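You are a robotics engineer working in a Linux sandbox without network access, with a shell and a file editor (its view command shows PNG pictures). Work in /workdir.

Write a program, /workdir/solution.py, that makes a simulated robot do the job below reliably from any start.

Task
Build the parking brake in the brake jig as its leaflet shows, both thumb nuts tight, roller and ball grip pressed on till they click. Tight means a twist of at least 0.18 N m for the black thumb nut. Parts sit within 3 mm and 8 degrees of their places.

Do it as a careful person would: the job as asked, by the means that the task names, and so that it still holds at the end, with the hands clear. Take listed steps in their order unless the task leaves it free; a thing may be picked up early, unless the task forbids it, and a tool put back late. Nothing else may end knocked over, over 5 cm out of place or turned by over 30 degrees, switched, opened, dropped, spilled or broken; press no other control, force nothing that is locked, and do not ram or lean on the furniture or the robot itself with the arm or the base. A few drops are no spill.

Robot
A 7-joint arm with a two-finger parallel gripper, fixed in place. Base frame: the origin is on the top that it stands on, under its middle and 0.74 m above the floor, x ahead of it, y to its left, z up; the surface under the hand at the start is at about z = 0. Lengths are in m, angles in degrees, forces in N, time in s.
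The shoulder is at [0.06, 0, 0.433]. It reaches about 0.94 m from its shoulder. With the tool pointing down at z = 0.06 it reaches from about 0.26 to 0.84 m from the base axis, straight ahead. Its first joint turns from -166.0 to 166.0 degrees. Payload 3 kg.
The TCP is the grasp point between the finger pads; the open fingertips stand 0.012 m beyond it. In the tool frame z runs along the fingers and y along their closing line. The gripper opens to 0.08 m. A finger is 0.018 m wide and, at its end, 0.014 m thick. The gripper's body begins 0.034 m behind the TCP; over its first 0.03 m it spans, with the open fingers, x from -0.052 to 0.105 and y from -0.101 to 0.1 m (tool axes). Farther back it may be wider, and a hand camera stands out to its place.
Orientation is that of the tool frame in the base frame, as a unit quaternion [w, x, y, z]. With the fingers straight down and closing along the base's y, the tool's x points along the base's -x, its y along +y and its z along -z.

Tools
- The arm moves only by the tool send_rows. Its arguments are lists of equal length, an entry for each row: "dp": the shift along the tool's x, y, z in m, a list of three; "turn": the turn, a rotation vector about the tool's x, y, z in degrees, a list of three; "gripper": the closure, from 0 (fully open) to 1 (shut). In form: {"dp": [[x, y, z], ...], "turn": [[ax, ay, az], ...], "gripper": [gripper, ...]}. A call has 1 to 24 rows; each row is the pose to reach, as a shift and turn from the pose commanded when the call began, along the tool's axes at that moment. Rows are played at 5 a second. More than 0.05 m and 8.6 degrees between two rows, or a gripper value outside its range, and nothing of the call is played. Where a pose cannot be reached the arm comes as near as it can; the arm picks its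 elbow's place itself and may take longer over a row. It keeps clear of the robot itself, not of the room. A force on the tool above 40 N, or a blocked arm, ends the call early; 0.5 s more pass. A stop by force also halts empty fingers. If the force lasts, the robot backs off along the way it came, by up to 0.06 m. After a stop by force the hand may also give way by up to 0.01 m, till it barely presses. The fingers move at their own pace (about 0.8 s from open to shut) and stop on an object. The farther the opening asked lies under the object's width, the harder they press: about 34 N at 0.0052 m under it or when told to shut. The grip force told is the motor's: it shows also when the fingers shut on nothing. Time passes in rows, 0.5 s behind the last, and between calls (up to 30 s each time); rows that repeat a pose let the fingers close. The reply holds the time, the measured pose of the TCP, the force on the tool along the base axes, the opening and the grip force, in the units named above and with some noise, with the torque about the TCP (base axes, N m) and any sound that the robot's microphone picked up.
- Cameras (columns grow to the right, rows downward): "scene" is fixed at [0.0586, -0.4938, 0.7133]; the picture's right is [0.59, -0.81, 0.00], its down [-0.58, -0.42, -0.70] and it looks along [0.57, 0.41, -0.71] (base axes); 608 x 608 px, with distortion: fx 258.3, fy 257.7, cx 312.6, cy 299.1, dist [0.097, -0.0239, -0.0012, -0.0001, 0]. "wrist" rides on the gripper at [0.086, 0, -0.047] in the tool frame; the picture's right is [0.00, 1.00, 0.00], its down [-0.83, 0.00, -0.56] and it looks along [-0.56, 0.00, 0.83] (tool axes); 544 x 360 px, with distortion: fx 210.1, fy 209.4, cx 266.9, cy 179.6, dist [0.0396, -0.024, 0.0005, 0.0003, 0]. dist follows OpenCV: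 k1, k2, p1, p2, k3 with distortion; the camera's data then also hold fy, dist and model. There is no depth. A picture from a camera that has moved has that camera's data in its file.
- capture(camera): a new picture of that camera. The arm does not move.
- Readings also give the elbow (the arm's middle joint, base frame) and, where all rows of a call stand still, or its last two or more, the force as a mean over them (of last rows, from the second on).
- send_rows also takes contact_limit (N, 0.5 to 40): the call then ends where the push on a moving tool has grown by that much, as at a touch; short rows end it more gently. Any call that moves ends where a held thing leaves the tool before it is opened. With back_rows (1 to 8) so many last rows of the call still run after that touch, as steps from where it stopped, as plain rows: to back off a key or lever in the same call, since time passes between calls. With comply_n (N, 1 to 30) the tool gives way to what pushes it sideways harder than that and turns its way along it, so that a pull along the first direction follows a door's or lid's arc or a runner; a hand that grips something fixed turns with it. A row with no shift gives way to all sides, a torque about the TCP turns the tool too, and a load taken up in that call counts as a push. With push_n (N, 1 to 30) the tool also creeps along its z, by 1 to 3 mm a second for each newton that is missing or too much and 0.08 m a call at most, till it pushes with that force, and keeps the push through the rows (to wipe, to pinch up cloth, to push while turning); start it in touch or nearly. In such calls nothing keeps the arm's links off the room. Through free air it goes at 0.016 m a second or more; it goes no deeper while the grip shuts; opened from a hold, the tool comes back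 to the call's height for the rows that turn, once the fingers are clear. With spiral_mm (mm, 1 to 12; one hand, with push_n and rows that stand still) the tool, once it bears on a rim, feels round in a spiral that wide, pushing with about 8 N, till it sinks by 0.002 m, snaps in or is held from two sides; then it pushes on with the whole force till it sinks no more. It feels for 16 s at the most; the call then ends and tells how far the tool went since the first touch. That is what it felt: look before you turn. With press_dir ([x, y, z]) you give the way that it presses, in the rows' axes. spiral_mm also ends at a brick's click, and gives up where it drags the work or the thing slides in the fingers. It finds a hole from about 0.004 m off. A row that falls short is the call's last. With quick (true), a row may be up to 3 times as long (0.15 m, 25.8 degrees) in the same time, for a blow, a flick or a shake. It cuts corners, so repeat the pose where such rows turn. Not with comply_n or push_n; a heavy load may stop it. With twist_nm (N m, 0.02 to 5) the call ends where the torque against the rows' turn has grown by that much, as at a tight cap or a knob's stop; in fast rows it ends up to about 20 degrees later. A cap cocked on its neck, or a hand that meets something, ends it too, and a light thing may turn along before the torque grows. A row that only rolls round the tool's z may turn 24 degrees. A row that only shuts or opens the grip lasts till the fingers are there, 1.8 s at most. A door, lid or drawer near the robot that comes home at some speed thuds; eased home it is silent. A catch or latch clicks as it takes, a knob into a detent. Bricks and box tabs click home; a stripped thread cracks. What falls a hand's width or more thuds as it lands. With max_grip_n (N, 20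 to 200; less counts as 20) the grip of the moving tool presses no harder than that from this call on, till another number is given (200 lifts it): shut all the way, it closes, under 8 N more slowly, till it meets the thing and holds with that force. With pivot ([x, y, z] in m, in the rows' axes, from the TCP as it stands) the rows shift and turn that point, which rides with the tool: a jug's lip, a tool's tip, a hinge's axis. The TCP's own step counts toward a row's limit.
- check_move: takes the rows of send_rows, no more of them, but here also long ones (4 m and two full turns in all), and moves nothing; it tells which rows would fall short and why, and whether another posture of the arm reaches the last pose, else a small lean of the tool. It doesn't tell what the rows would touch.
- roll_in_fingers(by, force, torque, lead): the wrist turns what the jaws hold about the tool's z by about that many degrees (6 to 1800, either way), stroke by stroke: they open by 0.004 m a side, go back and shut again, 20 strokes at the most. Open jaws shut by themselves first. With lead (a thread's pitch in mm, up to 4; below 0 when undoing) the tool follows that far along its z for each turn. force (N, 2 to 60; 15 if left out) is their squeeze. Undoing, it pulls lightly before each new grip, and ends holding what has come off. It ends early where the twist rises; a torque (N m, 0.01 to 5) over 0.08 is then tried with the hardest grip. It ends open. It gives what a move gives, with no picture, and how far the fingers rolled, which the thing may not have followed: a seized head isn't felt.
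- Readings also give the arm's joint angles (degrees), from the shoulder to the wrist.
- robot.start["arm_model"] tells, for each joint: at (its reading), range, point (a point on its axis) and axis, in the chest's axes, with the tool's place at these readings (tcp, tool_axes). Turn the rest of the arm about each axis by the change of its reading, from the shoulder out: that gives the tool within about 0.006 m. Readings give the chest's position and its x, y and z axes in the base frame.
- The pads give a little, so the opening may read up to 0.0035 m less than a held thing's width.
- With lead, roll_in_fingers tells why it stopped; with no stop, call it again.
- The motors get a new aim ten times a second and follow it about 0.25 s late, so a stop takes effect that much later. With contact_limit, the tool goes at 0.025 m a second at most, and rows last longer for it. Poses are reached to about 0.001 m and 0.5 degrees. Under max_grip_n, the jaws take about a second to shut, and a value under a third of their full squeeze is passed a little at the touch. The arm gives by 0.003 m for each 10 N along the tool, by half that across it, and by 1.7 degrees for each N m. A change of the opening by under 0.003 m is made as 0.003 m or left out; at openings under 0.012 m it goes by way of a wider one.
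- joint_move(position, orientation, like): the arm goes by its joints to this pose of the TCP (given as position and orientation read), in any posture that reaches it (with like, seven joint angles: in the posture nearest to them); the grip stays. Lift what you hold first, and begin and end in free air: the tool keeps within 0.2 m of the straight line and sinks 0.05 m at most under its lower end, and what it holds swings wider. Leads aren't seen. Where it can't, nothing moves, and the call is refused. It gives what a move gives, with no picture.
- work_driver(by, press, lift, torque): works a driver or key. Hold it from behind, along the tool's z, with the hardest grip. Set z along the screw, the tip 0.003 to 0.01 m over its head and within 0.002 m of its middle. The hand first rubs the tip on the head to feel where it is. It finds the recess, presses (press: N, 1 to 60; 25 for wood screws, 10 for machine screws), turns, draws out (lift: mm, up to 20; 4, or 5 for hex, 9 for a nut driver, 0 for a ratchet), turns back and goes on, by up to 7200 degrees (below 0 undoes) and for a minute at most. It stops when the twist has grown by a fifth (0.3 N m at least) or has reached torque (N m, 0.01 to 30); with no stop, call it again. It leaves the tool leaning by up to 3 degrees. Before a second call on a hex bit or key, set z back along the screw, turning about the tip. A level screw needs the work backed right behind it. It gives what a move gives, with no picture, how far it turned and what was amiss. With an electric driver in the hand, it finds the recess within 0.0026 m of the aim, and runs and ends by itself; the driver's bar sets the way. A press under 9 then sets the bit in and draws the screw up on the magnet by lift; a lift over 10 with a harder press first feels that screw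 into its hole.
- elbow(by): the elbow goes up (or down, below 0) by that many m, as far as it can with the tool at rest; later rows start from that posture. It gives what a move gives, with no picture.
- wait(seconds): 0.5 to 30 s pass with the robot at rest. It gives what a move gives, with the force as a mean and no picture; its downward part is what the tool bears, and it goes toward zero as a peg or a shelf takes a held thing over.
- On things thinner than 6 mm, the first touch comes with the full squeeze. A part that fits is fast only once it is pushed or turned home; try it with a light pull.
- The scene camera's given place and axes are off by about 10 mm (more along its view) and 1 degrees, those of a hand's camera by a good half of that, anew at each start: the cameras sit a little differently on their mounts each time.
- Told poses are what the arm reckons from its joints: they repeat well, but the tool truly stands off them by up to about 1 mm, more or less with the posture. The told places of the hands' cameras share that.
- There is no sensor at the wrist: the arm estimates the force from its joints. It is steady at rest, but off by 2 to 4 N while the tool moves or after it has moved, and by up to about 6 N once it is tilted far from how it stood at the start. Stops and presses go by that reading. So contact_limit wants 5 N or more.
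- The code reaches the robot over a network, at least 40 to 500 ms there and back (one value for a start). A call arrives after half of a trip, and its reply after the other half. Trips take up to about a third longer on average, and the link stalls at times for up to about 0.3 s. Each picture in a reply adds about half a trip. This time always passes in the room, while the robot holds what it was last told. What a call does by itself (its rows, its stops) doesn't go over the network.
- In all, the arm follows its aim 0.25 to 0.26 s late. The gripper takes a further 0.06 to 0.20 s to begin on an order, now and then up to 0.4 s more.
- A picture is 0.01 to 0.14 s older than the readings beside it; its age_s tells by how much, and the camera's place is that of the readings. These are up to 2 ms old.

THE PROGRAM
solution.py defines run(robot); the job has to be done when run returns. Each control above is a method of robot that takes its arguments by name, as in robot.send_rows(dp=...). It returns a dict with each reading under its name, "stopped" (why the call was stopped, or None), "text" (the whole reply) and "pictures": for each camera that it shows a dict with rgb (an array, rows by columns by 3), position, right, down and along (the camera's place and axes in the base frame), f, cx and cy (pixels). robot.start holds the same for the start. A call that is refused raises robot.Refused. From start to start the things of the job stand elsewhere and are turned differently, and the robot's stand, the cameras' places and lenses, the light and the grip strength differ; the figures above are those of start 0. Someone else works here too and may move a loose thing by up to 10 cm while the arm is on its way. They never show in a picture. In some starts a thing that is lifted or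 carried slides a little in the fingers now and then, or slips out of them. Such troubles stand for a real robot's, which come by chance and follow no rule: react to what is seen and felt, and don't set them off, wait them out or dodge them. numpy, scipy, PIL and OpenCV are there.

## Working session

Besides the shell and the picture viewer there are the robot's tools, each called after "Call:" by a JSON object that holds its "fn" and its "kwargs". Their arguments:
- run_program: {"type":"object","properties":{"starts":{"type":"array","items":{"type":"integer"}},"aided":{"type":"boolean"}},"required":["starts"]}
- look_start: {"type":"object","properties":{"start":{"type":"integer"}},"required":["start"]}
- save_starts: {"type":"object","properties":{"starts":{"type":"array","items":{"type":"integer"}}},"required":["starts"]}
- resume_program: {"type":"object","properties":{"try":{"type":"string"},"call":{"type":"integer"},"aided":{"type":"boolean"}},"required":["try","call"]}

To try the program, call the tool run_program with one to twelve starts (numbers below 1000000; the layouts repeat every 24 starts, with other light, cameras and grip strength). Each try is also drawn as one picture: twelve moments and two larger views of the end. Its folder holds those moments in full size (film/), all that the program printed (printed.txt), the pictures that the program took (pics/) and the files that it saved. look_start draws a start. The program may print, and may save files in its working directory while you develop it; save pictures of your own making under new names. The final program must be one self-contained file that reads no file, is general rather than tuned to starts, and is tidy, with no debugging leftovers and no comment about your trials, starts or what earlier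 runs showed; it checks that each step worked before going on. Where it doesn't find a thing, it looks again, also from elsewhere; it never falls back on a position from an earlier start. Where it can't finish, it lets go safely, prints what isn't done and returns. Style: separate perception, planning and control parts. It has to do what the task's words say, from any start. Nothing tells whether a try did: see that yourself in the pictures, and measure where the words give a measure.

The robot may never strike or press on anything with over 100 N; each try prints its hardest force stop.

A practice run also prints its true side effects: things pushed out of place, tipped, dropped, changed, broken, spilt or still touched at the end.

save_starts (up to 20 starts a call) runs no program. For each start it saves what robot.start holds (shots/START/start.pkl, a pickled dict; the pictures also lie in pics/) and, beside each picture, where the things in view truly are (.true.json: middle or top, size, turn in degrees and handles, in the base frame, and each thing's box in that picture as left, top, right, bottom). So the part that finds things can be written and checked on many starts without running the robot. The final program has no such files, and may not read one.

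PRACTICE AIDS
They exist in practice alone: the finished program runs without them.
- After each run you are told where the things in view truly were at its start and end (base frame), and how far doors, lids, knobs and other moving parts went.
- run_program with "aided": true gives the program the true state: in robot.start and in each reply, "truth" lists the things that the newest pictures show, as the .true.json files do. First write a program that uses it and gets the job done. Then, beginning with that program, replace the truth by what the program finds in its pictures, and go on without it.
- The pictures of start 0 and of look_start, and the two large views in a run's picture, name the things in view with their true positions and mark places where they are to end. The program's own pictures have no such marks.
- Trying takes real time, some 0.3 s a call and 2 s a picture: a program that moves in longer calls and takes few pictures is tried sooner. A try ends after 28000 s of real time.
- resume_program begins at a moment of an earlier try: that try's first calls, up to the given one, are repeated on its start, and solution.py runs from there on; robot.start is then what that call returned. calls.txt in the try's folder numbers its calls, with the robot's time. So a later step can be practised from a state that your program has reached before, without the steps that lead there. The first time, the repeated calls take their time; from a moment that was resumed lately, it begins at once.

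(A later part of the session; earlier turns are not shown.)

```bash
cd /workdir && cat src/f2_hands.py src/e1_arm.py
```

```text
# ======================================================================================================================
# Control: handling parts
# ======================================================================================================================

class Handler:
    """Takes parts, and puts them aside or on their seats."""
    TOUCH, FIRM, PRESSES, HOVER = 7, 12, (18, 25, 33), 3 * MM
    PITCH, STROKE, BEARING, SNUG, TWISTS = 1.25 * MM, 120, 1.2 * MM, 0.25, (0.3, 0.3, 0.27, 0.24, 0.22)
    PECKS = np.array([(0, 0), (1.1, 0), (-1.1, 0), (0, 1), (0, -1), (2.2, 0), (-2.2, 0), (1.2, 1.2), (-1.2, -1.2),
                      (1.2, -1.2), (-1.2, 1.2)]) * MM

    def __init__(self, station):
        self.station, self.arm, self.world = station, station.arm, station.world
        self.planner = Planner(station.pilot)
        self.width, self.askew = 0.0, False

    def holds_as_planned(self):
        return -4.5 * MM < self.arm.gap - self.width < 4 * MM

    def holds(self):
        """Whether the part is still in the fingers. If they have closed on another bit of it, it counts as askew."""
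        if self.arm.gap > 2 * MM and not self.holds_as_planned():
            self.width, self.askew = self.arm.gap, True
        return self.arm.gap > 2 * MM

    def feel_to(self, tool, slow=0.015):
        """Moves the tool there, the last stretch slowly, unless it touches something; tells how far it stayed off."""
        distance = apart(self.arm.aim, tool)[0]
        far = distance > slow + 3 * MM
        if not (far and self.arm.line(blend(tool, self.arm.aim, slow / distance), 4 * MM, contact_limit=self.TOUCH + 2)):
            self.arm.line(tool, 1.5 * MM, contact_limit=self.TOUCH)
        return apart(self.arm.tool, tool)[0]

    def go_in(self, way, tool):
        """Goes back along a way out, to the tool pose; tells how far it stayed off."""
        for stop in way[::-1]:
            if apart(self.arm.aim, stop)[0] > 5 * MM and self.arm.line(stop, 4 * MM, contact_limit=self.TOUCH + 2):
                return apart(self.arm.tool, tool)[0]
        return self.feel_to(tool)

    def go_out(self, way):
        for stop in way:
            if self.arm.line(stop, 4 * MM, contact_limit=20):
                raise Trouble('the hand caught on something')

    def sight(self, part):
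        """The motion from where a part was seen to where the arm has to reach for it."""
        view, others = self.station.view(), self.world.shapes([part])
        seen = Fit([(part.body, part.pose)], [view], others, (3 * MM, 3 * MM, 0.2 * MM, 0.002, 0.002, 0.05), play=0.01 * MM)
        if seen.shown > 0.3 and (seen.share < 0.2 or np.linalg.norm(apply(seen.motion, part.centre) - part.centre) > 4 * MM):
            raise Trouble(f'the {part.name} has moved')
        part.pose = seen.pose
        return seen.motion, self.arm.tool[:3, 3] - view.tool[:3, 3]

    def take(self, part, seat=None):
        """Picks a loose part up, in a grip that suits its seat if there is one."""
        station, arm = self.station, self.arm
        tilted = part.kind.round and angle_between(part.pose[:3, 2], EZ) > 0.5
        plan = self.planner.taking(self.world, part, None if tilted else seat, arm.joints)
        if plan is None:
            raise Trouble(f'the hand has no room to take the {part.name}')
        reach, self.width = plan.reach, plan.width
        self.planner.failures.append(reach.tool)
        held_at = inverse(reach.tool) @ part.pose
        arm.set_gap(reach.gap)
        if not station.go(reach.joints):
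            raise Trouble(f'there is no free way to the {part.name}')
        motion, offset = self.sight(part)
        tool, way, way_out = (shifted(motion @ np.array(tools), offset) for tools in (reach.tool, reach.way, plan.way_out))
        if self.go_in(way, tool) > 2.5 * MM:
            self.go_out(way)
            raise Trouble(f'the fingers met something beside the {part.name}')
        if arm.reading['stopped']:
            arm.rows([shifted(arm.aim, 0.8 * MM * EZ)])
        arm.set_gap(0)
        if plan.pinch:
            self.width = np.clip(arm.gap, max(self.width - 8 * MM, 6 * MM), self.width)
        if not self.holds_as_planned():
            arm.set_gap(reach.gap)
            self.go_out(way)
            raise Trouble(f'the grip on the {part.name} missed')
        station.held, self.askew = part, tilted or plan.pinch
        station.held_at = shifted(held_at, apply(inverse(arm.tool), tool[:3, 3]) * (1, 0, 1))
        self.go_out(way_out)
        self.see_held(station.view())
        self.planner.failures.pop()

    def see_held(self, view):
        """Finds how the part lies in the fingers now; gives its pose."""
        station = self.station
        if not self.holds():
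            raise Trouble(f'the {station.held.name} slipped out of the fingers')
        seen, swung = seen_in_hand(station.held.kind, view, station.held_at)
        station.held_at = inverse(view.tool) @ seen.pose
        self.askew |= swung
        return seen.pose

    def let_go(self, reach):
        station, part = self.station, self.station.held
        self.arm.ease()
        part.pose = self.arm.tool @ station.held_at
        self.arm.set_gap(max(self.width + self.planner.LET_GO, self.arm.gap))
        station.held = None
        self.leave(reach)

    def leave(self, reach):
        self.go_out(shifted(reach.way, self.arm.aim[:3, 3] - reach.tool[:3, 3]))

    def put_aside(self):
        """Puts the held part down on the bare bench, as nearly upright as can be."""
        station, part = self.station, self.station.held
        reach = self.planner.parking(station.room(), part, station.held_at, self.width, station.spots, self.arm.joints)
        if reach is None or not station.go(reach.joints):
            raise Trouble(f'there is no place to put the {part.name} down')
        before = station.held_at
        self.see_held(station.view())
        sag = np.subtract(*(apply(reach.tool @ held_at, part.body.corners)[:, 2].min() for held_at in (before, station.held_at)))
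        if self.go_in(reach.way, shifted(reach.tool, (sag - 2 * MM) * EZ)) > 8 * MM + self.askew * part.body.radius:
            self.go_out(reach.way)
            station.spots = station.spots[np.linalg.norm((station.spots - reach.tool[:3, 3])[:, :2], axis=1) > 0.06]
            raise Trouble(f'something lies where the {part.name} was to be put down')
        self.let_go(reach)

    def give_up(self):
        """Lowers whatever the fingers hold onto what is under it, lets go and rises."""
        arm = self.arm
        if self.station.held:
            arm.line(shifted(arm.aim, -arm.aim[2, 3] * EZ), 4 * MM, contact_limit=self.TOUCH)
            arm.set_gap(arm.gap + self.planner.LET_GO)
            self.station.held.pose, self.station.held = arm.tool @ self.station.held_at, None
        arm.line(shifted(arm.aim, 0.08 * EZ), 4 * MM, contact_limit=20)

    def line_up(self, seat):
        """Brings the held part just over its pins, by eye. Gives the tool's pose for the part to be seated, or None if
        the part sits askew in the fingers."""
        station, part = self.station, self.station.held
        for _ in range(4):
            view = station.view()
            held = self.see_held(view)
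            if self.askew:
                return None
            goal = part.kind.likeness_near(station.follow([view], [(part.body, held)]) @ seat.pose, held)
            seated = shifted(goal @ inverse(station.held_at), self.arm.tool[:3, 3] - view.tool[:3, 3])
            hover = shifted(seated, (seat.entry + self.HOVER) * EZ)
            distance, angle = apart(self.arm.aim, hover)
            if distance < 2 * MM and angle < 1:
                break
            self.arm.line(hover, 2 * MM, contact_limit=self.TOUCH)
        return seated

    def slide_on(self, seated, enough):
        """Lowers the held part till the tool is nearly there. Where it lands on a pin or a rim, it lifts and tries
        close by."""
        arm, along = self.arm, unit(seated[:3, 0] * (1, 1, 0))
        level, goals, limit = np.inf, [seated], self.TOUCH
        while goals:
            goal, lifted = goals.pop(0), shifted(arm.aim, 2 * MM * EZ * (level < np.inf))
            arm.rows([lifted, shifted(goal, (lifted[2, 3] - goal[2, 3]) * EZ)])
            arm.line(shifted(goal, -2 * MM * EZ), 1.5 * MM, contact_limit=limit)
            left, limit = arm.tool[2, 3] - seated[2, 3], self.FIRM
            if left < enough:
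                return True
            if left < level - 3 * MM:
                level, goals = left, [shifted(goal, x * along + y * np.cross(EZ, along)) for x, y in self.PECKS]
        return False

    def press_on(self, seated, clicks):
        """Presses the held part home, harder and harder; tells whether it clicked."""
        for limit in self.PRESSES:
            if self.arm.clicks == clicks:
                self.arm.line(shifted(seated, -14 * MM * EZ), 1 * MM, contact_limit=limit)
        return self.arm.clicks > clicks

    def stroke(self, seated, sense, **options):
        """Turns a nut on (sense 1) or off (-1) by one stroke and grips it anew. The hand bears down on it meanwhile,
        which keeps the brake in the jig. Tells how far it turned, and whether the twist stopped it."""
        arm, start = self.arm, self.arm.aim

        def along_thread(angle, turned):
            height = max(start[2, 3] - sense * turned / 360 * self.PITCH, seated[2, 3] - 0.5 * MM)
            return pose((*start[:2, 3], height), seated[:3, :3] @ turn(EZ, sense * angle))

        arm.line(shifted(along_thread(self.STROKE / 2, self.STROKE), -self.BEARING * EZ), swing=8, **options)
        turned, held_up = apart(start, arm.aim)[1], 'torque' in (arm.reading['stopped'] or '')
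        arm.set_gap(self.width + self.planner.OPEN)
        arm.line(along_thread(-self.STROKE / 2, turned), swing=8)
        arm.set_gap(0)
        if not self.holds_as_planned():
            raise Trouble('the nut left the fingers')
        return turned, held_up

    def run_down(self, seated, least, most):
        """Turns a nut on till several strokes running are held up early; tells how far it turned."""
        turned, stops = 0, 0
        while stops < (3 if turned > least else 5) and turned < most:
            angle, held_up = self.stroke(seated, 1, twist_nm=self.SNUG)
            turned, stops = turned + max(angle, 10), (stops + 1 if held_up and angle < 45 else 0)
        return turned

    def tighten(self):
        """Tells whether the nut took a twist that is well over the least asked for."""
        arm, place = self.arm, self.arm.aim[:3, 3]
        for torque in self.TWISTS:
            arm.line(pose(place, arm.aim[:3, :3]))
            if 'twist' in (arm.roll(by=150, torque=torque, force=60) or ''):
                return True
        return False

    def screw_on(self, seated):
        """Screws the nut on and tightens it; where that fails, it is screwed off again. Tells whether it is tight."""
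        self.arm.ease()
        thread = (self.arm.tool[2, 3] - seated[2, 3]) / self.PITCH * 360
        turned = self.run_down(seated, 0.7 * thread, thread + 900)
        if turned > 0.7 * thread and self.tighten():
            return True
        self.arm.set_gap(0)
        for _ in range(int(min(turned, thread) / self.STROKE) + 4):
            self.stroke(seated, -1)
        return False

    def put_on(self, seat):
        """Puts the held part on its seat and fixes it there; tells whether the grip allowed that."""
        station, arm, part = self.station, self.arm, self.station.held
        if self.askew:
            return False
        reach, short = self.planner.seating(station.room(), part, seat, station.held_at, self.width)
        if reach is None or not station.go(reach.joints):
            return False
        seated, clicks = self.line_up(seat), arm.clicks
        if seated is None:
            return False
        if not (self.slide_on(shifted(seated, short * EZ), seat.stand_off)
                and (seat.fixing != 'screw' or self.screw_on(seated))
                and (seat.fixing != 'press' or self.press_on(seated, clicks))):
            self.askew = True
            self.go_out([shifted(arm.aim, (reach.way[-1][2, 3] - arm.aim[2, 3]) * EZ)])
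            raise Trouble(f'the {part.name} did not go onto its seat')
        self.let_go(reach)
        return True


# ======================================================================================================================
# Control: the arm
# ======================================================================================================================

class Arm:
    """The robot's calls in terms of poses. aim is the pose that the robot was last told to hold, and clicks counts the
    clicks and snaps that it has heard."""
    FULL_GAP = 0.08

    def __init__(self, robot):
        self.robot, self.reading, self.clicks = robot, robot.start, 0
        self.aim, self.closure = self.tool, 1 - self.gap / self.FULL_GAP

    @property
    def tool(self):
        w, x, y, z = self.reading['orientation']
        return pose(self.reading['position'], Rotation.from_quat([x, y, z, w]).as_matrix())

    @property
    def joints(self):
        return np.array(self.reading['joint angles'])

    @property
    def gap(self):
        return self.reading['finger_gap']

    @property
    def force(self):
        return np.array(self.reading['force'])

    def call(self, name, **arguments):
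        """Makes a call; tells why it was stopped, or None."""
        try:
            self.reading = getattr(self.robot, name)(**arguments)
        except self.robot.Refused as refusal:
            raise Refusal(f'the robot refused a move ({refusal})') from refusal
        self.clicks += any(sound in str(self.reading.get('heard')) for sound in ('click', 'snap'))
        if 'left the tool' in (self.reading['stopped'] or ''):
            self.aim = self.tool
            raise Trouble('a part slipped out of the fingers')
        return self.reading['stopped']

    def picture(self):
        return self.robot.capture(camera='wrist')['pictures']['wrist']

    def rest(self, seconds=0.5):
        self.call('wait', seconds=seconds)

    def rows(self, tools, **options):
        """Plays up to 24 poses of the tool that lie on a line; tells whether the call was stopped."""
        start, steps = self.aim, inverse(self.aim) @ np.asarray(tools)
        stopped = self.call('send_rows', dp=steps[:, :3, 3].tolist(), turn=turn_vector(steps[:, :3, :3]).tolist(),
                            gripper=[self.closure] * len(steps), **options)
        way, gone = (np.r_[step[:3, 3], turn_vector(step[:3, :3]) * MM] for step in (steps[-1], inverse(start) @ self.tool))
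        self.aim = blend(start, tools[-1], np.clip(gone @ way / max(way @ way, 1e-9), 0, 1)) if stopped else tools[-1]
        if 'the measured one' in self.reading['text']:
            self.aim = self.tool
        return bool(stopped)

    def line(self, target, step=0.015, swing=5, **options):
        """Moves the tool along a straight line, step by step; tells whether it was stopped on the way."""
        distance, angle = apart(self.aim, target)
        count = int(np.ceil(max(distance / step, angle / swing, 1)))
        tools = [blend(self.aim, target, k / count) for k in range(1, count + 1)]
        return any(self.rows(tools[k:k + 24], **options) for k in range(0, count, 24))

    def set_gap(self, gap):
        self.closure = float(np.clip(1 - gap / self.FULL_GAP, 0, 1))
        self.rows([self.aim])

    def swing(self, tool, joints):
        x, y, z, w = Rotation.from_matrix(tool[:3, :3]).as_quat().tolist()
        stopped = self.call('joint_move', position=tool[:3, 3].tolist(), orientation=[w, x, y, z], like=joints.tolist())
        self.aim = self.tool if stopped else tool
        if stopped:
            raise Trouble('the arm was stopped on its way')

    def roll(self, **options):
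        """Turns what the fingers hold about the tool's z. Tells why it stopped, or None."""
        stopped = self.call('roll_in_fingers', **options)
        self.aim, self.closure = self.tool, float(np.clip(1 - self.gap / self.FULL_GAP, 0, 1))
        return stopped

    def ease(self):
        """Gives way until the tool hardly presses any more."""
        strain = self.tool[:3, 3] - self.aim[:3, 3]
        if np.linalg.norm(strain) > 1 * MM:
            self.rows([shifted(self.aim, strain)])
```

```bash
cd /workdir && cat src/d3_grips.py src/b2_seats.py
```

```text
# ======================================================================================================================
# Planning: grips, and where to take and put a part
# ======================================================================================================================

# Where a part can be held: the place (mm), the closing line, the width there (mm) and what speaks against it.
SITES = {
    'mount': [((40, 32, 22), EY, 35.7, 0), ((46, 42, 25), EX, 31.8, 1.5), ((46, 40, 16.75), EZ, 33.5, 2),
              ((16, 0, 3.8), EY, 28, 2), ((16, 0, 3.8), EZ, 7.6, 3), ((56, 0, 30), EX, 7.8, 3)],
    'bush': [((0, 0, 9), EY, 11.8, 0), ((0, 0, 12.5), EY, 11.8, 0.3), ((0, 0, 1.5), EY, 20, 2)],
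    'lever': [((x, 0, 4.9), EY, 18, cost) for x, cost in ((-21, 0), (-32, 0.3), (-45, 0.8), (-60, 1.5), (20, 1))]
    + [((-35, 0, 4.9), EZ, 9.8, 1), ((-95, 0, 18), EX, 7.1, 3)],
    'shoe arm': [((x, 0, 4.9), EY, 18, cost) for x, cost in ((21, 0), (31, 0.3), (43, 0.8), (55, 1.5))]
    + [((24, 0, 4.9), EZ, 9.8, 1)] + [((72, 0, 33), turn(EZ, yaw) @ EX, 9.8, 2) for yaw in range(0, 180, 30)],
    'link': [((x, 0, 3.4), EY, 16, cost) for x, cost in ((23.3, 0), (15, 0.1), (8, 0.3), (2, 1))]
    + [((23.3, 0, 3.4), EX, 62.6, 2), ((23.3, 0, 3.4), EZ, 6.8, 1)],
    'collar': [((0, 0, 5.35), EY, 17.8, 0)],
    'cover': [((x, -8, 2.85), EY, 42, cost) for x, cost in ((28, 0), (25, 0.1), (22.5, 0.3))]
    + [((28, -4, 2.85), EZ, 5.7, 1)],
    'thumb nut': [((0, 0, 13.5), EY, 25.6, 0)] + [((x, 0, 8.6), EY, 25.6, 2) for x in (-6, 6)],
    'roller': [((0, 0, z), EY, 22, cost) for z, cost in ((23, 0.2), (31, 0), (38, 0.1))] + [((0, 0, 22.75), EZ, 45.5, 1)],
    'ball grip': [((0, 0, 21.1), turn(EX, slant) @ EY, 31.4, abs(slant) / 20) for slant in (0, -17, 17, -34, 34)]
    + [((0, 0, 18.4), EZ, 36.8, 2)]}


def lean_of(tools):
    """How far tools lean from pointing straight down."""
    return degrees_of(-tools[..., 2, 2])


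def likeness_of(tools, tool):
    """From 0 to 1: how nearly the tool poses are that one."""
    return ramp(np.linalg.norm((tools - tool) * (1, 1, 1, 40), axis=(1, 2)), 1, 0)


class Grips:
    """The proper ways to hold a sort of part: tool poses in the part's frame, the widths held and costs."""
    DEPTHS = np.array([0, 3, 5, 7, 8, 9, 10, 11, 12]) * MM

    def __init__(self, kind):
        rows = [row for site in SITES[kind.name] for row in self._at_site(kind, *site)]
        self.frames, self.widths, self.costs = map(np.array, zip(*rows))

    def _at_site(self, kind, place, closing, width, cost):
        place, width = np.array(place) * MM, width * MM
        x, z = np.meshgrid(*[np.arange(-25, 25.1, 0.7) * MM] * 2)
        plane, rows = np.c_[x.ravel(), 0 * x.ravel(), z.ravel()], []
        upright = align(EY, closing) @ DOWN

        def within(y):
            return plane[kind.body.distance(place + (plane + y * EY) @ upright.T) < 0]

        faces = [within(side * (width / 2 - 0.4 * MM)) for side in (1, -1)]
        bulges = np.vstack([within(side * (width / 2 + 0.7 * MM)) for side in (1, -1)])
        for tilt, depth in itertools.product(range(0, 360, 10), self.DEPTHS):
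            def on_pad(points, margin, back):
                local = points @ turn(EY, tilt) + depth * EZ
                return np.sum((np.abs(local[:, 0]) < 8.5 * MM + margin) & (local[:, 2] < 11.5 * MM + margin)
                              & (local[:, 2] > -back))

            if not on_pad(bulges, 1.3 * MM, 1):
                rows.append((upright @ turn(EY, tilt), depth, min(on_pad(face, 0, 5.5 * MM) for face in faces)))
        most = max(area for *_, area in rows)
        for (axes, depth, area), half_turn in itertools.product(rows, [0] if kind.round else [0, 180]):
            if area > 0.3 * most:
                yield (pose(place - depth * axes[:, 2], axes @ turn(EZ, half_turn)), width,
                       cost + 2.5 * (1 - area / most) ** 2 + 20 * abs(depth - 3 * MM))


def pinched(part, tools):
    """How the pads would meet a part from any tool poses: those poses centred on it, the widths held, and costs that
    are infinite unless both pads bear on faces that nearly oppose each other."""
    points, normals = apply(part.pose, part.kind.faces[0]), part.kind.faces[1] @ part.pose[:3, :3].T
    x, y, z = np.moveaxis((points - tools[:, None, :3, 3]).astype(np.float32) @ tools[:, :3, :3].astype(np.float32), 2, 0)
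    facing, inset, sides = tools[:, :3, 1] @ normals.T, np.minimum(9 * MM - np.abs(x), 12 * MM - z), []
    for side in (1, -1):
        first = np.where(inset > -1 * MM, side * y, -0.1).max(1)
        bearing = (inset > 1.5 * MM) & (z > -6 * MM) & (side * facing > 0.88) & (side * y > first[:, None] - 2 * MM)
        count = np.maximum(bearing.sum(1), 1e-3)
        sides.append([first, count] + [np.sum(bearing * value, 1) / count for value in (x + 1j * z, side * facing)])
    firsts, counts, places, squareness = map(np.array, zip(*sides))
    widths, slant = firsts.sum(0), np.abs(places[0] - places[1]) / (firsts.sum(0) + 8 * MM)
    lever = np.linalg.norm(np.cross(part.centre - tools[:, :3, 3], tools[:, :3, 1]), axis=1)
    costs = 4 / np.sqrt(counts.min(0)) + 12 * (2 - squareness.sum(0)) + 30 * slant ** 2 + 70 * lever
    return (shifted(tools, (firsts[0] - firsts[1])[:, None] / 2 * tools[:, :3, 1]), widths,
            np.where((counts.min(0) > 1) & (slant < 0.33) & (widths < 0.074), costs, np.inf))


class Toppling:
    """How a sort of part comes to rest on the bench, for directions all round that may point up in it as it is let go."""
    HEIGHTS, BEARINGS = np.linspace(-1, 1, 3000), np.radians(137.508 * np.arange(3000))
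    UPS = np.c_[np.sqrt(1 - HEIGHTS ** 2) * np.cos(BEARINGS), np.sqrt(1 - HEIGHTS ** 2) * np.sin(BEARINGS), HEIGHTS]
    TREE = cKDTree(UPS)
    NEIGHBOURS = TREE.query(UPS, 20)[1]

    def __init__(self, kind):
        arms = kind.body.corners - kind.grid.points[kind.distances < 0].mean(0)
        self.kind, self.rests = kind, self.UPS
        for step in np.geomspace(0.04, 0.003, 130):
            lowest = arms[(self.rests @ arms.T).argmin(1)]
            self.rests = unit(self.rests + step * unit(np.cross(self.rests, np.cross(lowest, self.rests))))
        self.tilts = degrees_of(np.max([self.rests @ flip[2, :3] for flip in kind.flips], axis=0))

    def rating(self, tried):
        """A function that rates such directions: by how far the part will fall over and how far from upright it may
        end. To rest as in one of the poses tried before is worth less."""
        costs = 7 * ramp(self.tilts, 5, 15) + self.tilts / 8
        for frame in tried:
            if self.kind.round:
                off = np.abs(degrees_of(self.rests[:, 2]) - degrees_of(frame[2, 2]))
            else:
                off = degrees_of(self.rests @ self.kind.likenesses(frame)[:, 2, :3].T).min(1)
            costs += 4 * ((off < 10) & (self.tilts > 5))
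        costs = costs[self.NEIGHBOURS].mean(1)

        def rate(ups):
            nearest = self.TREE.query(ups)[1]
            return costs[nearest] + degrees_of(np.sum(ups * self.rests[nearest], 1)) / 5
        return rate


class Reach:
    """A tool pose at a part or a place, the opening of the fingers there, the poses on the way from there into the
    open, and the arm's posture in the open."""

    def __init__(self, tool, gap, way, joints):
        self.tool, self.gap, self.way, self.joints = tool, gap, way, joints


class Taking:
    """A plan to take a part: the reach with open fingers, the way out with the part, the width held, and whether the
    grip is a mere pinch that serves to put the part down somewhere better."""

    def __init__(self, reach, way_out, width, pinch):
        self.reach, self.way_out, self.width, self.pinch = reach, way_out, width, pinch


class Planner:
    """Chooses how to take a part and how to put it on its seat or aside."""
    RISE, LET_GO, SNUG, OPEN, CAMERA_FROM_BASE = 0.055, 5 * MM, 0.7 * MM, 9 * MM, 0.121
    LEAN_LIMITS = ((62, 42, 16), (50, 35, 12), (40, 28, 8), (25, 20, 4), (0, 0, 0))

    def __init__(self, pilot):
        self.pilot, self.grips = pilot, {name: Grips(KINDS[name]) for name in SITES}
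        self.topplings = {name: Toppling(KINDS[name]) for name in SITES}
        self.failures, self.tried, self.random = [], [], np.random.default_rng(1)

    def rate(self, room, tools, gaps):
        """Costs and postures for the open hand to be at the tool poses; the cost is infinite where it can't."""
        gaps, costs, joints = np.broadcast_to(gaps, len(tools)), np.full(len(tools), np.inf), np.zeros((len(tools), 7))
        free = np.flatnonzero(room.for_hand(tools, gaps) > self.SNUG)
        above = room.for_hand(shifted(tools[free], 4 * MM * EZ), gaps[free])
        joints[free], costs[free] = self.pilot.postures(room, tools[free], self.RISE)
        costs[free] = 0.7 * costs[free] + 3 * ramp(above, 4.5 * MM, 0) ** 2 + (lean_of(tools[free]) / 45) ** 2
        from_base = np.linalg.norm((tools @ CAMERA)[:, :2, 3] - self.pilot.kinematics.shoulder[:2], axis=1)
        costs += 8 * ~self.pilot.kinematics.is_easy(joints, 180) + np.maximum(self.CAMERA_FROM_BASE - from_base, 0) / MM
        for failure in self.failures:
            costs += 2 * likeness_of(tools, failure)
        return costs, joints

    def ways_out(self, tool):
        low, high = shifted(tool, 0.012 * EZ), shifted(tool, self.RISE * EZ)
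        steps = [0.04 * turn(EZ, angle) @ unit(tool[:3, 3] * (1, 1, 0)) for angle in (0, 45, -45, 90, -90, 135, -135, 180)]
        return ([[high], [low, shifted(low, -self.RISE * tool[:3, 2])]] + [[high, shifted(high, step)] for step in steps]
                + [[low, shifted(low, step), shifted(high, step)] for step in steps]
                + [[low, shifted(high, 1.8 * step + 0.03 * EZ)] for step in steps]
                + [[shifted(tool, share * step + 1 * MM * EZ), shifted(high, share * step)]
                   for share in (0.25, 0.7) for step in steps])

    def reach(self, room, tool, gap, joints, ways, load=None, berth=OPEN):
        """The first of the ways that ends with this berth and is free for the hand, the arm and a load (its kind
        and its pose in the tool)."""
        for way, roomy in zip(ways, room.for_hand(np.array([way[-1] for way in ways]), gap) > berth):
            if not roomy:
                continue
            tools = np.array([tool] + [shifted(a, share * (b - a)[:3, 3]) for a, b in zip([tool] + way, way)
                                       for share in np.linspace(0, 1, 2 + int(apart(a, b)[0] / 0.005))[1:]])
            if room.for_hand(tools[1:], gap).min() < self.SNUG:
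                continue
            free = room.for_load(load[0], tools @ load[1]) if load else np.ones(1)
            if free.min() < min(free[0], 0) - 1.2 * MM or free[-1] < 2 * MM:
                continue
            top = self.pilot.follow(room, joints, list(tools[4::4]) + way[-1:])
            if top is not None and room.for_arm(self.pilot.kinematics, top) > berth:
                return Reach(tool, gap, way, top)
        return None

    def overlook(self, room, reach):
        """Lets the way in begin where the camera looks nearly straight down on the grip, if there is room."""
        top = reach.way[-1]
        aside = (reach.tool[:3, 3] - apply(top, CAMERA[:3, 3])) * (1, 1, 0)
        aside *= np.clip(1 - 0.03 / np.linalg.norm(aside), 0, 0.7)
        tools = np.array([shifted(top, share * (aside + 0.01 * EZ)) for share in np.linspace(0.2, 1, 5)])
        joints = self.pilot.follow(room, reach.joints, tools) if room.for_hand(tools, reach.gap).min() > 0.015 else None
        if joints is not None and self.pilot.kinematics.is_easy(joints) and room.for_arm(self.pilot.kinematics, joints) > 0.015:
            reach.joints = joints
        return reach

    def seatings(self, room, kind, seat, grips, widths):
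        """For each grip: the cost of the best way to set the part on its seat, with the tool's pose, the posture and
        the height above the seat at which the hand has to let go."""
        tools = kind.likenesses(seat.pose, 30 if len(grips) > 1 else 5)[:, None] @ grips
        best = [(np.inf, None, None, 0)] * len(grips)
        suits = (lean_of(tools) <= seat.lean) & ((seat.fixing != 'screw') | (np.hypot(*grips[:, :2, 3].T) < 3.5 * MM))
        for short in (0,) if seat.fixing else (0, 2 * MM, 4 * MM):
            wanted = suits & [cost > 600 * short + 0.5 for cost, *_ in best]
            index, chosen = np.nonzero(wanted)[1], shifted(tools[wanted], short * EZ)
            costs, joints = self.rate(room, chosen, widths[index] + self.LET_GO)
            costs += 600 * short + (lean_of(chosen) / 15) ** 2 + (seat.fixing == 'screw') * ((joints[:, 6] + 45) / 90) ** 2
            for k, *option in zip(index, costs, chosen, joints):
                best[k] = min(best[k], (*option, short), key=lambda entry: entry[0])
        return best

    def set_downs(self, part, grips, width):
        """Tool poses over the origin that set the part down so that it comes to rest as nearly upright as the hand
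        allows, with their costs. Where the hand reaches lower than the part, that has to drop the rest of the way."""
        ups, costs, best = grips[:, 2, :3], np.full(len(grips), np.inf), np.tile(np.eye(4), (len(grips), 1, 1))
        pitch, roll = np.degrees(np.arctan2(ups[:, 0], -ups[:, 2])), np.degrees(np.arcsin(np.clip(ups[:, 1], -1, 1)))
        leans = [(np.clip(pitch, -back, ahead), np.clip(roll, -side, side)) for ahead, back, side in self.LEAN_LIMITS]
        leans += [(0 * pitch + ahead, 0 * roll + side) for ahead in range(-40, 61, 10) for side in (-12, 0, 12)]
        tips = FINGER.corners + (width + self.LET_GO) / 2 * EY
        tips, corners = np.vstack([tips, tips * (1, -1, 1)]), part.body.corners[::3]
        rate = self.topplings[part.name].rating([frame for other, frame in self.tried if other is part][1:])
        for p, r in np.radians(leans):
            up = np.c_[np.sin(p) * np.cos(r), np.sin(r), -np.cos(p) * np.cos(r)]
            own_up = np.einsum('nij,nj->ni', grips[:, :3, :3], up)
            lowest = np.minimum((up @ tips.T).min(1), (up @ PALM.corners.T).min(1) - Room.PALM_MARGIN)
            height = np.sum(own_up * grips[:, :3, 3], 1) - (own_up @ corners.T).min(1)
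            drop = np.maximum(1.3 * MM - lowest - height, 0)
            cost = rate(own_up) + (degrees_of(-up[:, 2]) / 40) ** 2 + 2 * drop / MM
            better, across = cost < costs, unit(np.cross(up, EX))
            best[better, :3, :3] = np.stack([np.cross(across, up), across, up], 1)[better]
            costs[better], best[better, 2, 3] = cost[better], (height + drop)[better]
        return costs, best

    def proper_grips(self, world, room, part, seat, spare):
        """Tool poses that hold a part properly, the widths held, the postures, and the costs till it is on its seat."""
        grips = self.grips[part.name]
        tools = part.kind.likenesses(part.pose)[:, None] @ grips.frames
        wanted = (lean_of(tools) < 62) & (np.abs(tools[..., 2, 1]) < 0.45) & (tools[..., 2, 3] > 0.008)
        index, tools = np.nonzero(wanted)[1], tools[wanted]
        costs, postures = self.rate(room, tools, np.minimum(grips.widths[index] + spare, 0.08))
        index, tools, postures, costs = (array[costs < np.inf] for array in (index, tools, postures, costs))
        if len(index):
            used, same = np.unique(index, return_inverse=True)
            onward = 6 + self.set_downs(part, grips.frames[used], grips.widths[used].max())[0]
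            if seat:
                direct = self.seatings(Room(world.shapes([part])), part.kind, seat, grips.frames[used], grips.widths[used])
                onward = np.minimum(onward, [cost for cost, *_ in direct])
            costs += grips.costs[index] + onward[same]
        return tools, grips.widths[index], postures, costs

    def pinches(self, room, part, spare):
        """The same for mere pinches, which are bred from random ones."""
        def rate(centres, rotations):
            tools, widths, costs = pinched(part, poses(centres, rotations))
            sound = (costs < np.inf) & (lean_of(tools) < 65)
            tools, gaps, rates = tools[sound], widths[sound] + spare, np.full(len(centres), -np.inf)
            lack = np.maximum(self.SNUG - room.for_hand(tools, gaps), 0)
            here = 25 + 2 * lack / MM
            here[lack == 0] = np.minimum(self.rate(room, tools[lack == 0], gaps[lack == 0])[0], 25)
            rates[sound] = -costs[sound] - here
            return rates

        random, tries = self.random, 15000
        leans, spins = random.normal(size=(tries, 3)) * (0.45, 0.45, 0), np.outer(random.uniform(0, 2 * np.pi, tries), EZ)
        rotations = (Rotation.from_rotvec(leans) * Rotation.from_rotvec(spins)).as_matrix() @ DOWN
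        on_pad = random.uniform((-7, 0, 3), (7, 0, 10.5), (tries, 3)) * MM
        centres = apply(part.pose, random.choice(part.kind.faces[0], tries)) - np.einsum('nij,nj->ni', rotations, on_pad)
        found = climb(rate, centres, rotations, (3 * MM,) * 3 + (0.15,) * 3, 8, 1500, kept=30)
        tools, widths, costs = pinched(part, np.array([tool for _, tool in found]))
        here, postures = self.rate(room, tools, widths + spare)
        return tools, widths, postures, costs + here + self.set_downs(part, inverse(part.pose) @ tools, widths.max())[0] / 3

    def taking(self, world, part, seat, joints):
        """The best way to take a part, for its seat if it can go straight there; or None."""
        room, others = Room(world.shapes()), Room(world.shapes([part]))
        self.tried.append((part, part.pose))
        for spare, pinch in ((9 * MM, False), (5 * MM, False), (6 * MM, True), (3 * MM, True)):
            tools, widths, postures, costs = (self.pinches(room, part, spare) if pinch else
                                              self.proper_grips(world, room, part, seat, spare))
            costs = costs + 0.2 * self.pilot.travel(postures, joints)
            for _ in range(15):
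                if not np.any(costs < np.inf):
                    break
                k = costs.argmin()
                ways, gap = self.ways_out(tools[k]), min(widths[k] + spare, 0.08)
                reach = self.reach(room, tools[k], gap, postures[k], ways)
                out = reach and self.reach(others, tools[k], widths[k], postures[k], ways,
                                           (part.kind, inverse(tools[k]) @ part.pose))
                if out and self.pilot.route(room, joints, self.overlook(room, reach).joints, gap):
                    reach.cost = costs[k]
                    return Taking(reach, out.way, widths[k], pinch)
                costs += 6 * likeness_of(tools, tools[k])
                costs[k] = np.inf
        return None

    def seating(self, room, part, seat, held_at, width):
        """The way to put the held part on its seat, and the height above it at which to let go."""
        cost, tool, joints, short = self.seatings(room, part.kind, seat, inverse(held_at)[None], np.array([width]))[0]
        if cost == np.inf:
            return None, 0
        ways = [[shifted(tool, (seat.entry + rise - short) * EZ)] for rise in (0.02, 0.03, 0.045, 0.012)]
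        reaches = (self.reach(room, tool, width + self.LET_GO, joints, ways, berth=berth) for berth in (self.OPEN, 0))
        return next(filter(None, reaches), None), short

    def parking(self, room, part, held_at, width, spots, joints):
        """The way to put the held part down on one of the spots of bare bench. One that won't stand upright there
        points to where the hand can lean over its top, to stand it up next time."""
        options = [self.set_downs(part, flip @ inverse(held_at)[None], width) for flip in part.kind.flips]
        tool = min(options, key=lambda option: option[0][0])[1][0]
        frame, spins = tool @ held_at, np.array([flat_pose(0, 0, 0, yaw) for yaw in range(0, 360, 30)])
        tool = shifted(tool, -apply(frame, part.body.centre) * (1, 1, 0))
        lying = 12 < angle_between(frame[:3, 2], EZ) < 168
        leaning = pose(0.02 * EZ, turn(EZ, np.degrees(np.arctan2(frame[1, 2], frame[0, 2]))) @ turn(EY, 50) @ DOWN)
        spare = room.tree.query(spots)[0] - part.body.radius
        bearing = np.abs(np.linalg.norm(spots[:, :2], axis=1) - 0.5)
        worth = 5 * ramp(spare, 0.13, 0.01) + (bearing / 0.12) ** 2 + 2 * np.linalg.norm(spots - part.centre, axis=1)
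        chosen = np.argsort(worth + 100 * (spare < 0.01))[:75:3]
        places = (np.array([pose(spot) for spot in spots[chosen]])[:, None] @ spins).reshape(-1, 4, 4)
        tools = places @ tool
        costs, postures = self.rate(room, tools, width + self.LET_GO)
        costs += 0.5 * self.pilot.travel(postures, joints) + np.repeat(worth[chosen], len(spins))
        if lying:
            costs += 1.5 * np.minimum(self.rate(room, places @ leaning, 0.04)[0], 8)
        for k in np.argsort(costs)[:np.sum(costs < np.inf)][:60]:
            reach = self.reach(room, tools[k], width + self.LET_GO, postures[k], self.ways_out(tools[k]))
            if reach and self.pilot.route(room, joints, reach.joints, width, (part.body, held_at)):
                return reach
        return None


# ======================================================================================================================
# The leaflet
# ======================================================================================================================

class Seat:
    """One step of the leaflet. place() tells where its part goes, from where the parts before it really sit. The part
    meets its pins at entry above that, and the tool may lean by so much as it puts the part there. A part that is
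    screwed or pressed on slides freely only till it stands off by so much."""
    FIXINGS = {None: (25, 2), 'screw': (6, 9.2), 'press': (12, 4)}

    def __init__(self, name, place, entry, fixing=None):
        self.name, self.place, self.entry, self.fixing, self.part = name, place, entry * MM, fixing, None
        self.lean, self.stand_off = np.multiply(self.FIXINGS[fixing], (1, MM))

    @property
    def pose(self):
        return self.place()


def point_on(thing, x, y, z):
    return apply(thing.pose, np.array([x, y, z]) * MM)


def level_pose(origin, towards):
    return flat_pose(*origin, np.degrees(np.arctan2(*(towards - origin)[1::-1])))


def leaflet_steps(jig):
    """The seats in the leaflet's order."""
    def on(bearer, x, height):
        return lambda: bearer.part.pose @ flat_pose(x * MM, 0, height * MM)

    def between_guides(stud, guides, yaw):
        return lambda: level_pose(point_on(mount.part, stud, 0, 11), point_on(jig, *guides, 0)) @ flat_pose(0, 0, 0, yaw)

    def across_pins():
        first, second = point_on(lever.part, 28, 0, 10), point_on(shoe_arm.part, 40, 0, 10)
        return level_pose((first + second) / 2, second) @ flat_pose(-LINK_PITCH / 2 * MM, 0, 0)

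    def on_both_studs(name, height, fixing=None):
        return [Seat(name, on(mount, stud, height), 50 - height, fixing) for stud in (0, STUD_PITCH)]

    mount = Seat('mount', lambda: jig.pose @ flat_pose(-8 * MM, 5 * MM, 14 * MM), 9.2)
    lever = Seat('lever', between_guides(0, (-63.2, 51.3), 180), 39)
    shoe_arm = Seat('shoe arm', between_guides(STUD_PITCH, (58.05, -52.1), 0), 39)
    return [mount, *on_both_studs('bush', 8), lever, shoe_arm, Seat('link', across_pins, 10.5),
            *on_both_studs('collar', 22), Seat('cover', on(mount, 0, 33), 17),
            *on_both_studs('thumb nut', 39, 'screw'), Seat('roller', on(shoe_arm, 72, 10), 36, 'press'),
            Seat('ball grip', on(lever, -95, 10), 14, 'press')]
```

```bash
cd /workdir && cat dev/trace.py dev/e7.py dev/e8.py dev/e10.py dev/ed.py dev/res.py
```

```text
# ---------------------------------------------------------------- dev tracing
import pickle, time, base64, zlib
np.set_printoptions(suppress=True, linewidth=200, precision=2)
TN={'mount':'studded brake mount','bush':'flanged bronze bush','lever':'long blue brake lever','shoe arm':'silver shoe arm','link':'orange toggle link','collar':'white nylon collar','cover':'grey brake cover','thumb nut':'black thumb nut','roller':'fluted shoe roller','ball grip':'red ball grip','first board':'first brake kitting board','second board':'second brake kitting board','leaflet':'brake leaflet'}
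import builtins
_TF=open('trace.txt','w'); BRIEF=[]
def print(*a):
    builtins.print(*a,file=_TF,flush=True); t=' '.join(map(str,a))
    if any(k in t for k in ('Traceback','END','Done','Not sure','Gave up','could not')): builtins.print(t[:1500])
class Spy:
    def __init__(s, robot, n=0):
        s.r, s.n, s.start, s.Refused, s.truth, s.loud = robot, n, robot.start, robot.Refused, {}, False
    def __getattr__(s, name):
        def call(**a):
            s.n += 1
            try: r = getattr(s.r, name)(**a)
            except s.Refused as e:
                print(f"!! #{s.n} refused {name} {e} from {LOG['calls'][-1]['r'].get('joint angles')} to {np.round(a.get('like',0))}"); raise
            LOG['calls'].append(dict(n=s.n,name=name,a=a,r={k:v for k,v in r.items() if k not in ('pictures','truth')}))
            if name == 'capture': s.truth = r.get('truth') or []
            elif r.get('stopped') or s.loud or name == 'roll_in_fingers' or 'spiral_mm' in a or 'heard' in r['text']:
                extra = ' / '.join(l for l in r['text'].split('\n') if l.split(':')[0] not in ('time','position','orientation','force','moment','finger_gap','gripper_force','joint angles','elbow','chest position','chest axes','truth'))
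                print(f"    #{s.n} {name} {({k:v for k,v in a.items() if k not in ('dp','turn','gripper','position','orientation','like','press_dir')})} p{np.array(r['position'])*1000} F{np.array(r['force'])} M{np.array(r['moment'])} gap{r['finger_gap']*1000:.1f} {extra.replace('the force on the tool changed by as much as was asked; the commanded pose now lies on the row','touch').replace("joints allow a turn about the tool's z of",'turn')[:400]}")
            return r
        return call
def fmt(T): return f"{T[:3,3]*1000} rv{turn_vector(T[:3,:3]).round(1)}"
def state_of(job):
    S=job.station; w=job.world; things=[w.jig,w.leaflet]+w.boards+w.parts
    return dict(poses=[t.pose for t in things],seats=[w.parts.index(s.part) if s.part else None for s in w.seats],aim=job.arm.aim,askew=job.handler.askew,bench=S.bench,mounting=S.mounting,camera=S.camera,spots=S.spots,held=w.parts.index(S.held) if S.held else None,held_at=S.held_at,width=job.handler.width,closure=job.arm.closure)
def restore(job,d):
    S=job.station; w=job.world
    for t,p in zip([w.jig,w.leaflet]+w.boards+w.parts,d['poses']): t.pose=p
    for s,k in zip(w.seats,d['seats']): s.part=None if k is None else w.parts[k]
    job.arm.aim,job.handler.askew=d['aim'],d['askew']
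    S.bench,S.mounting,S.spots,S.held_at,job.handler.width,job.arm.closure=d['bench'],d['mounting'],d['spots'],d['held_at'],d['width'],d['closure']
    S.held=None if d['held'] is None else w.parts[d['held']]
    S.camera,S.pictures=d.get("camera",CAMERA),100
LOG=dict(views=[],states={},calls=[])
def traced(robot, n=0):
    spy=Spy(robot,n); job=Job(spy); S=job.station; tags=[]; g=globals()
    def wrap(obj,name,note=None,after=None,save=False):
        f=getattr(obj,name)
        def w(*a,**k):
            label=f"{name} {' '.join(getattr(x,'name','') for x in a if hasattr(x,'name'))}"
            if save: LOG['states'][spy.n]=state_of(job)
            if note: print(f"{'  '*min(len(tags),1)}#{spy.n} t{S.arm.reading['time']:.0f} cpu{time.process_time():.0f} {label}")
            tags.append(label)
            try: r=f(*a,**k)
            finally: tags.pop()
            if after: after(r,*a)
            return r
        setattr(obj,name,w)
    def terr(part):
        ts=[t for t in spy.truth if t['name']==TN[part.name]]
        if not ts or part.pose is None: return ''
        t=min(ts,key=lambda t:np.linalg.norm(part.centre-t['centre'])); return f"err{(part.centre-t['centre'])*1000} tilt {angle_between(part.pose[:3,2],EZ):.0f}/{t['tilt']}"
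    def on_view(v): LOG['views'].append(dict(n=spy.n,tags=list(tags),gap=S.arm.gap,tool=S.arm.tool,truth=spy.truth,state={k:x for k,x in state_of(job).items() if k!='spots'}))
    wrap(S,'view',after=on_view)
    wrap(S,'accept',after=lambda r,p,s: print(f"    {'saw' if r else 'MISSED'} {p.name} score {s.score if s else 0:.2f}/{s.merit if s else 0:.2f} {'' if not r else (apply(inverse(job.world.jig.pose),p.centre)*1000).round()} {terr(p)}"))
    for n_ in ('take_stock','find_again'): wrap(S,n_,True)
    wrap(S,'inspect'); wrap(S,'tell_ends')
    wrap(job,'build_in',True,save=True); wrap(job,'recover',True); wrap(job,'review',True,after=lambda r: print('    open',[s.name for s in job.world.open_seats()][:1])); wrap(job,'obstacle',after=lambda r,p: r and print('    obstacle',r.name,{p.name:n for p,n in job.snags.items()}))
    wrap(job,'check',after=lambda r,p,s: print(f"    built {p.name} {fmt(inverse(p.kind.likeness_near(s.pose,p.pose))@p.pose)} {terr(p)}"))
    H=job.handler
    wrap(H,'take',True,save=True); wrap(H,'put_aside',True,save=True); wrap(H,'put_on',True,save=True)
    wrap(H,'line_up'); wrap(H,'slide_on',after=lambda r,T,*a: print(f"    slide_on {r} off {(S.arm.tool[:3,3]-T[:3,3])*1000} F{S.arm.force}"))
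    wrap(H.planner,'taking',after=lambda r,*a: print(f"    grip {'PINCH '*r.pinch}lean {lean_of(r.reach.tool):.0f} ways {len(r.reach.way)} {len(r.way_out)} w {r.width*1000:.1f} cost {r.reach.cost:.1f} q{r.reach.joints.round()}" if r else '    NO GRIP'))
    f0=g['seen_in_hand']
    def sih(kind,view,held_at):
        r,sw=f0(kind,view,held_at); d=inverse(view.tool)@r.pose; c=kind.body.centre
        print(f"    #{spy.n} in hand share {r.share:.2f} {'SWUNG ' if sw else ''}moved {(apply(d,c)-apply(held_at,c))*1000} rv{turn_vector(d[:3,:3]@held_at[:3,:3].T).round(1)} gap {S.arm.gap*1000:.1f}"); return r,sw
    g['seen_in_hand']=sih
    def on_follow(r,*a):
        J=job.world.jig.pose; offs=' '.join(f"{s.name[:5]}{(inverse(s.pose)@s.part.pose)[:2,3]*1000}{yaw_of(inverse(s.pose)@s.part.pose):.1f}" for s in job.world.seats if s.part and s.name in ('mount','lever','shoe arm'))
        print(f"      view off {(apply(r,J[:3,3])-J[:3,3])*1000} rv{turn_vector(r[:3,:3])} {offs}")
    wrap(S,'follow',after=on_follow)
    wrap(H,'sight',after=lambda r,p: print(f"    sight {(apply(r[0],p.centre)-p.centre)*1000} {terr(p)}"))
    fs=g['sits_at']
    def sa(kind,goal,views,others):
        r=fs(kind,goal,views,others); fit=Fit([(kind.body,goal)],views,others,(0.05*MM,0.05*MM,3*MM,1e-4,1e-4,1e-4) if kind.round else (5*MM,)*3+(0.2,)*3,play=.2*MM)
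        print(f"      sits {kind.name} {r} share {fit.share:.2f} shown {fit.shown:.1f} {fmt(inverse(goal)@fit.pose)}"); return r
    g['sits_at']=sa
    wrap(job,'look_over',True,save=True); wrap(H,'screw_on',True,save=True); wrap(H,'press_on',True,save=True)
    return job,spy
def finish():
    pickle.dump(LOG,open('log.pkl','wb')); import resource; print('END cpu',round(time.process_time()),'MB',resource.getrusage(0).ru_maxrss//1024)
_run=run
def run(robot):
    global Job
    job,spy=traced(robot); keep=Job; Job=lambda r: job
    try: _run(robot)
    except Exception:
        import traceback; print(traceback.format_exc()[-1500:])
    Job=keep; LOG['states'][spy.n]=state_of(job); print('END',spy.n,'t',job.arm.reading['time']); finish()
_run=run
def run(robot):
    global Job
    job,spy=traced(robot,CALL); restore(job,STATE); keep=Job; Job=lambda r: job
    job.station.take_stock=lambda: True; f=job.build_in; job.build_in=lambda seat: seat.part or f(seat); job.home=np.array([35.2,-11,1.4,143.9,.4,47.2,36.4])
    try: _run(robot)
    except Exception:
        import traceback; print(traceback.format_exc()[-1500:])
    Job=keep; LOG['states'][spy.n]=state_of(job); print('END',spy.n,'t',job.arm.reading['time']); finish()
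# stress main: lets go of each part once on its way, to practise the recovery
_run=run
def run(robot):
    global Job
    job,spy=traced(robot); keep=Job; Job=lambda r: job
    S,arm=job.station,job.arm; swing=arm.swing; done=set(); rng=np.random.default_rng(int(abs(robot.start['position'][0])*1e5)+robot.start['pictures']['wrist']['rgb'][::7,::7].sum()%1000)
    def dropping(tool,joints):
        if S.held and S.held not in done and rng.random()<0.7:
            done.add(S.held); q=arm.joints+rng.uniform(0.1,1)*(joints-arm.joints); swing(S.pilot.kinematics.tool(q),q)
            print(f"#{spy.n} DROP {S.held.name} at {(apply(inverse(job.world.jig.pose),arm.tool[:3,3])*1000).round()}")
            arm.set_gap(min(arm.gap+0.02,0.08)); arm.set_gap(0); raise Trouble('a part slipped out of the fingers')
        swing(tool,joints)
    arm.swing=dropping
    try: _run(robot)
    except Exception:
        import traceback; print(traceback.format_exc()[-1500:])
    Job=keep; LOG['states'][spy.n]=state_of(job); print('END',spy.n,'t',job.arm.reading['time']); finish()
def sub(f,a,b):
    f=f if '/' in f else __import__('glob').glob(f'/workdir/src/{f}*.py')[0]
    s=open(f).read(); assert s.count(a)==1,(f,a,s.count(a)); open(f,'w').write(s.replace(a,b))
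"""res.py TRY CALL main.py : solution.py that goes on from a saved state"""
import sys,pickle,base64,zlib,glob,subprocess
t,n,main=sys.argv[1:4]; G=pickle.load(open(f'/workdir/runs/{t}/log.pkl','rb')); st=G['states'][int(n)]
blob=base64.b64encode(zlib.compress(pickle.dumps(st))).decode()
open('/tmp/state.py','w').write(f'\nSTATE=pickle.loads(zlib.decompress(base64.b64decode("{blob}")))\nCALL={n}\n')
subprocess.run(['/workdir/dev/mk.sh','dev/trace.py','/tmp/state.py',main])
```

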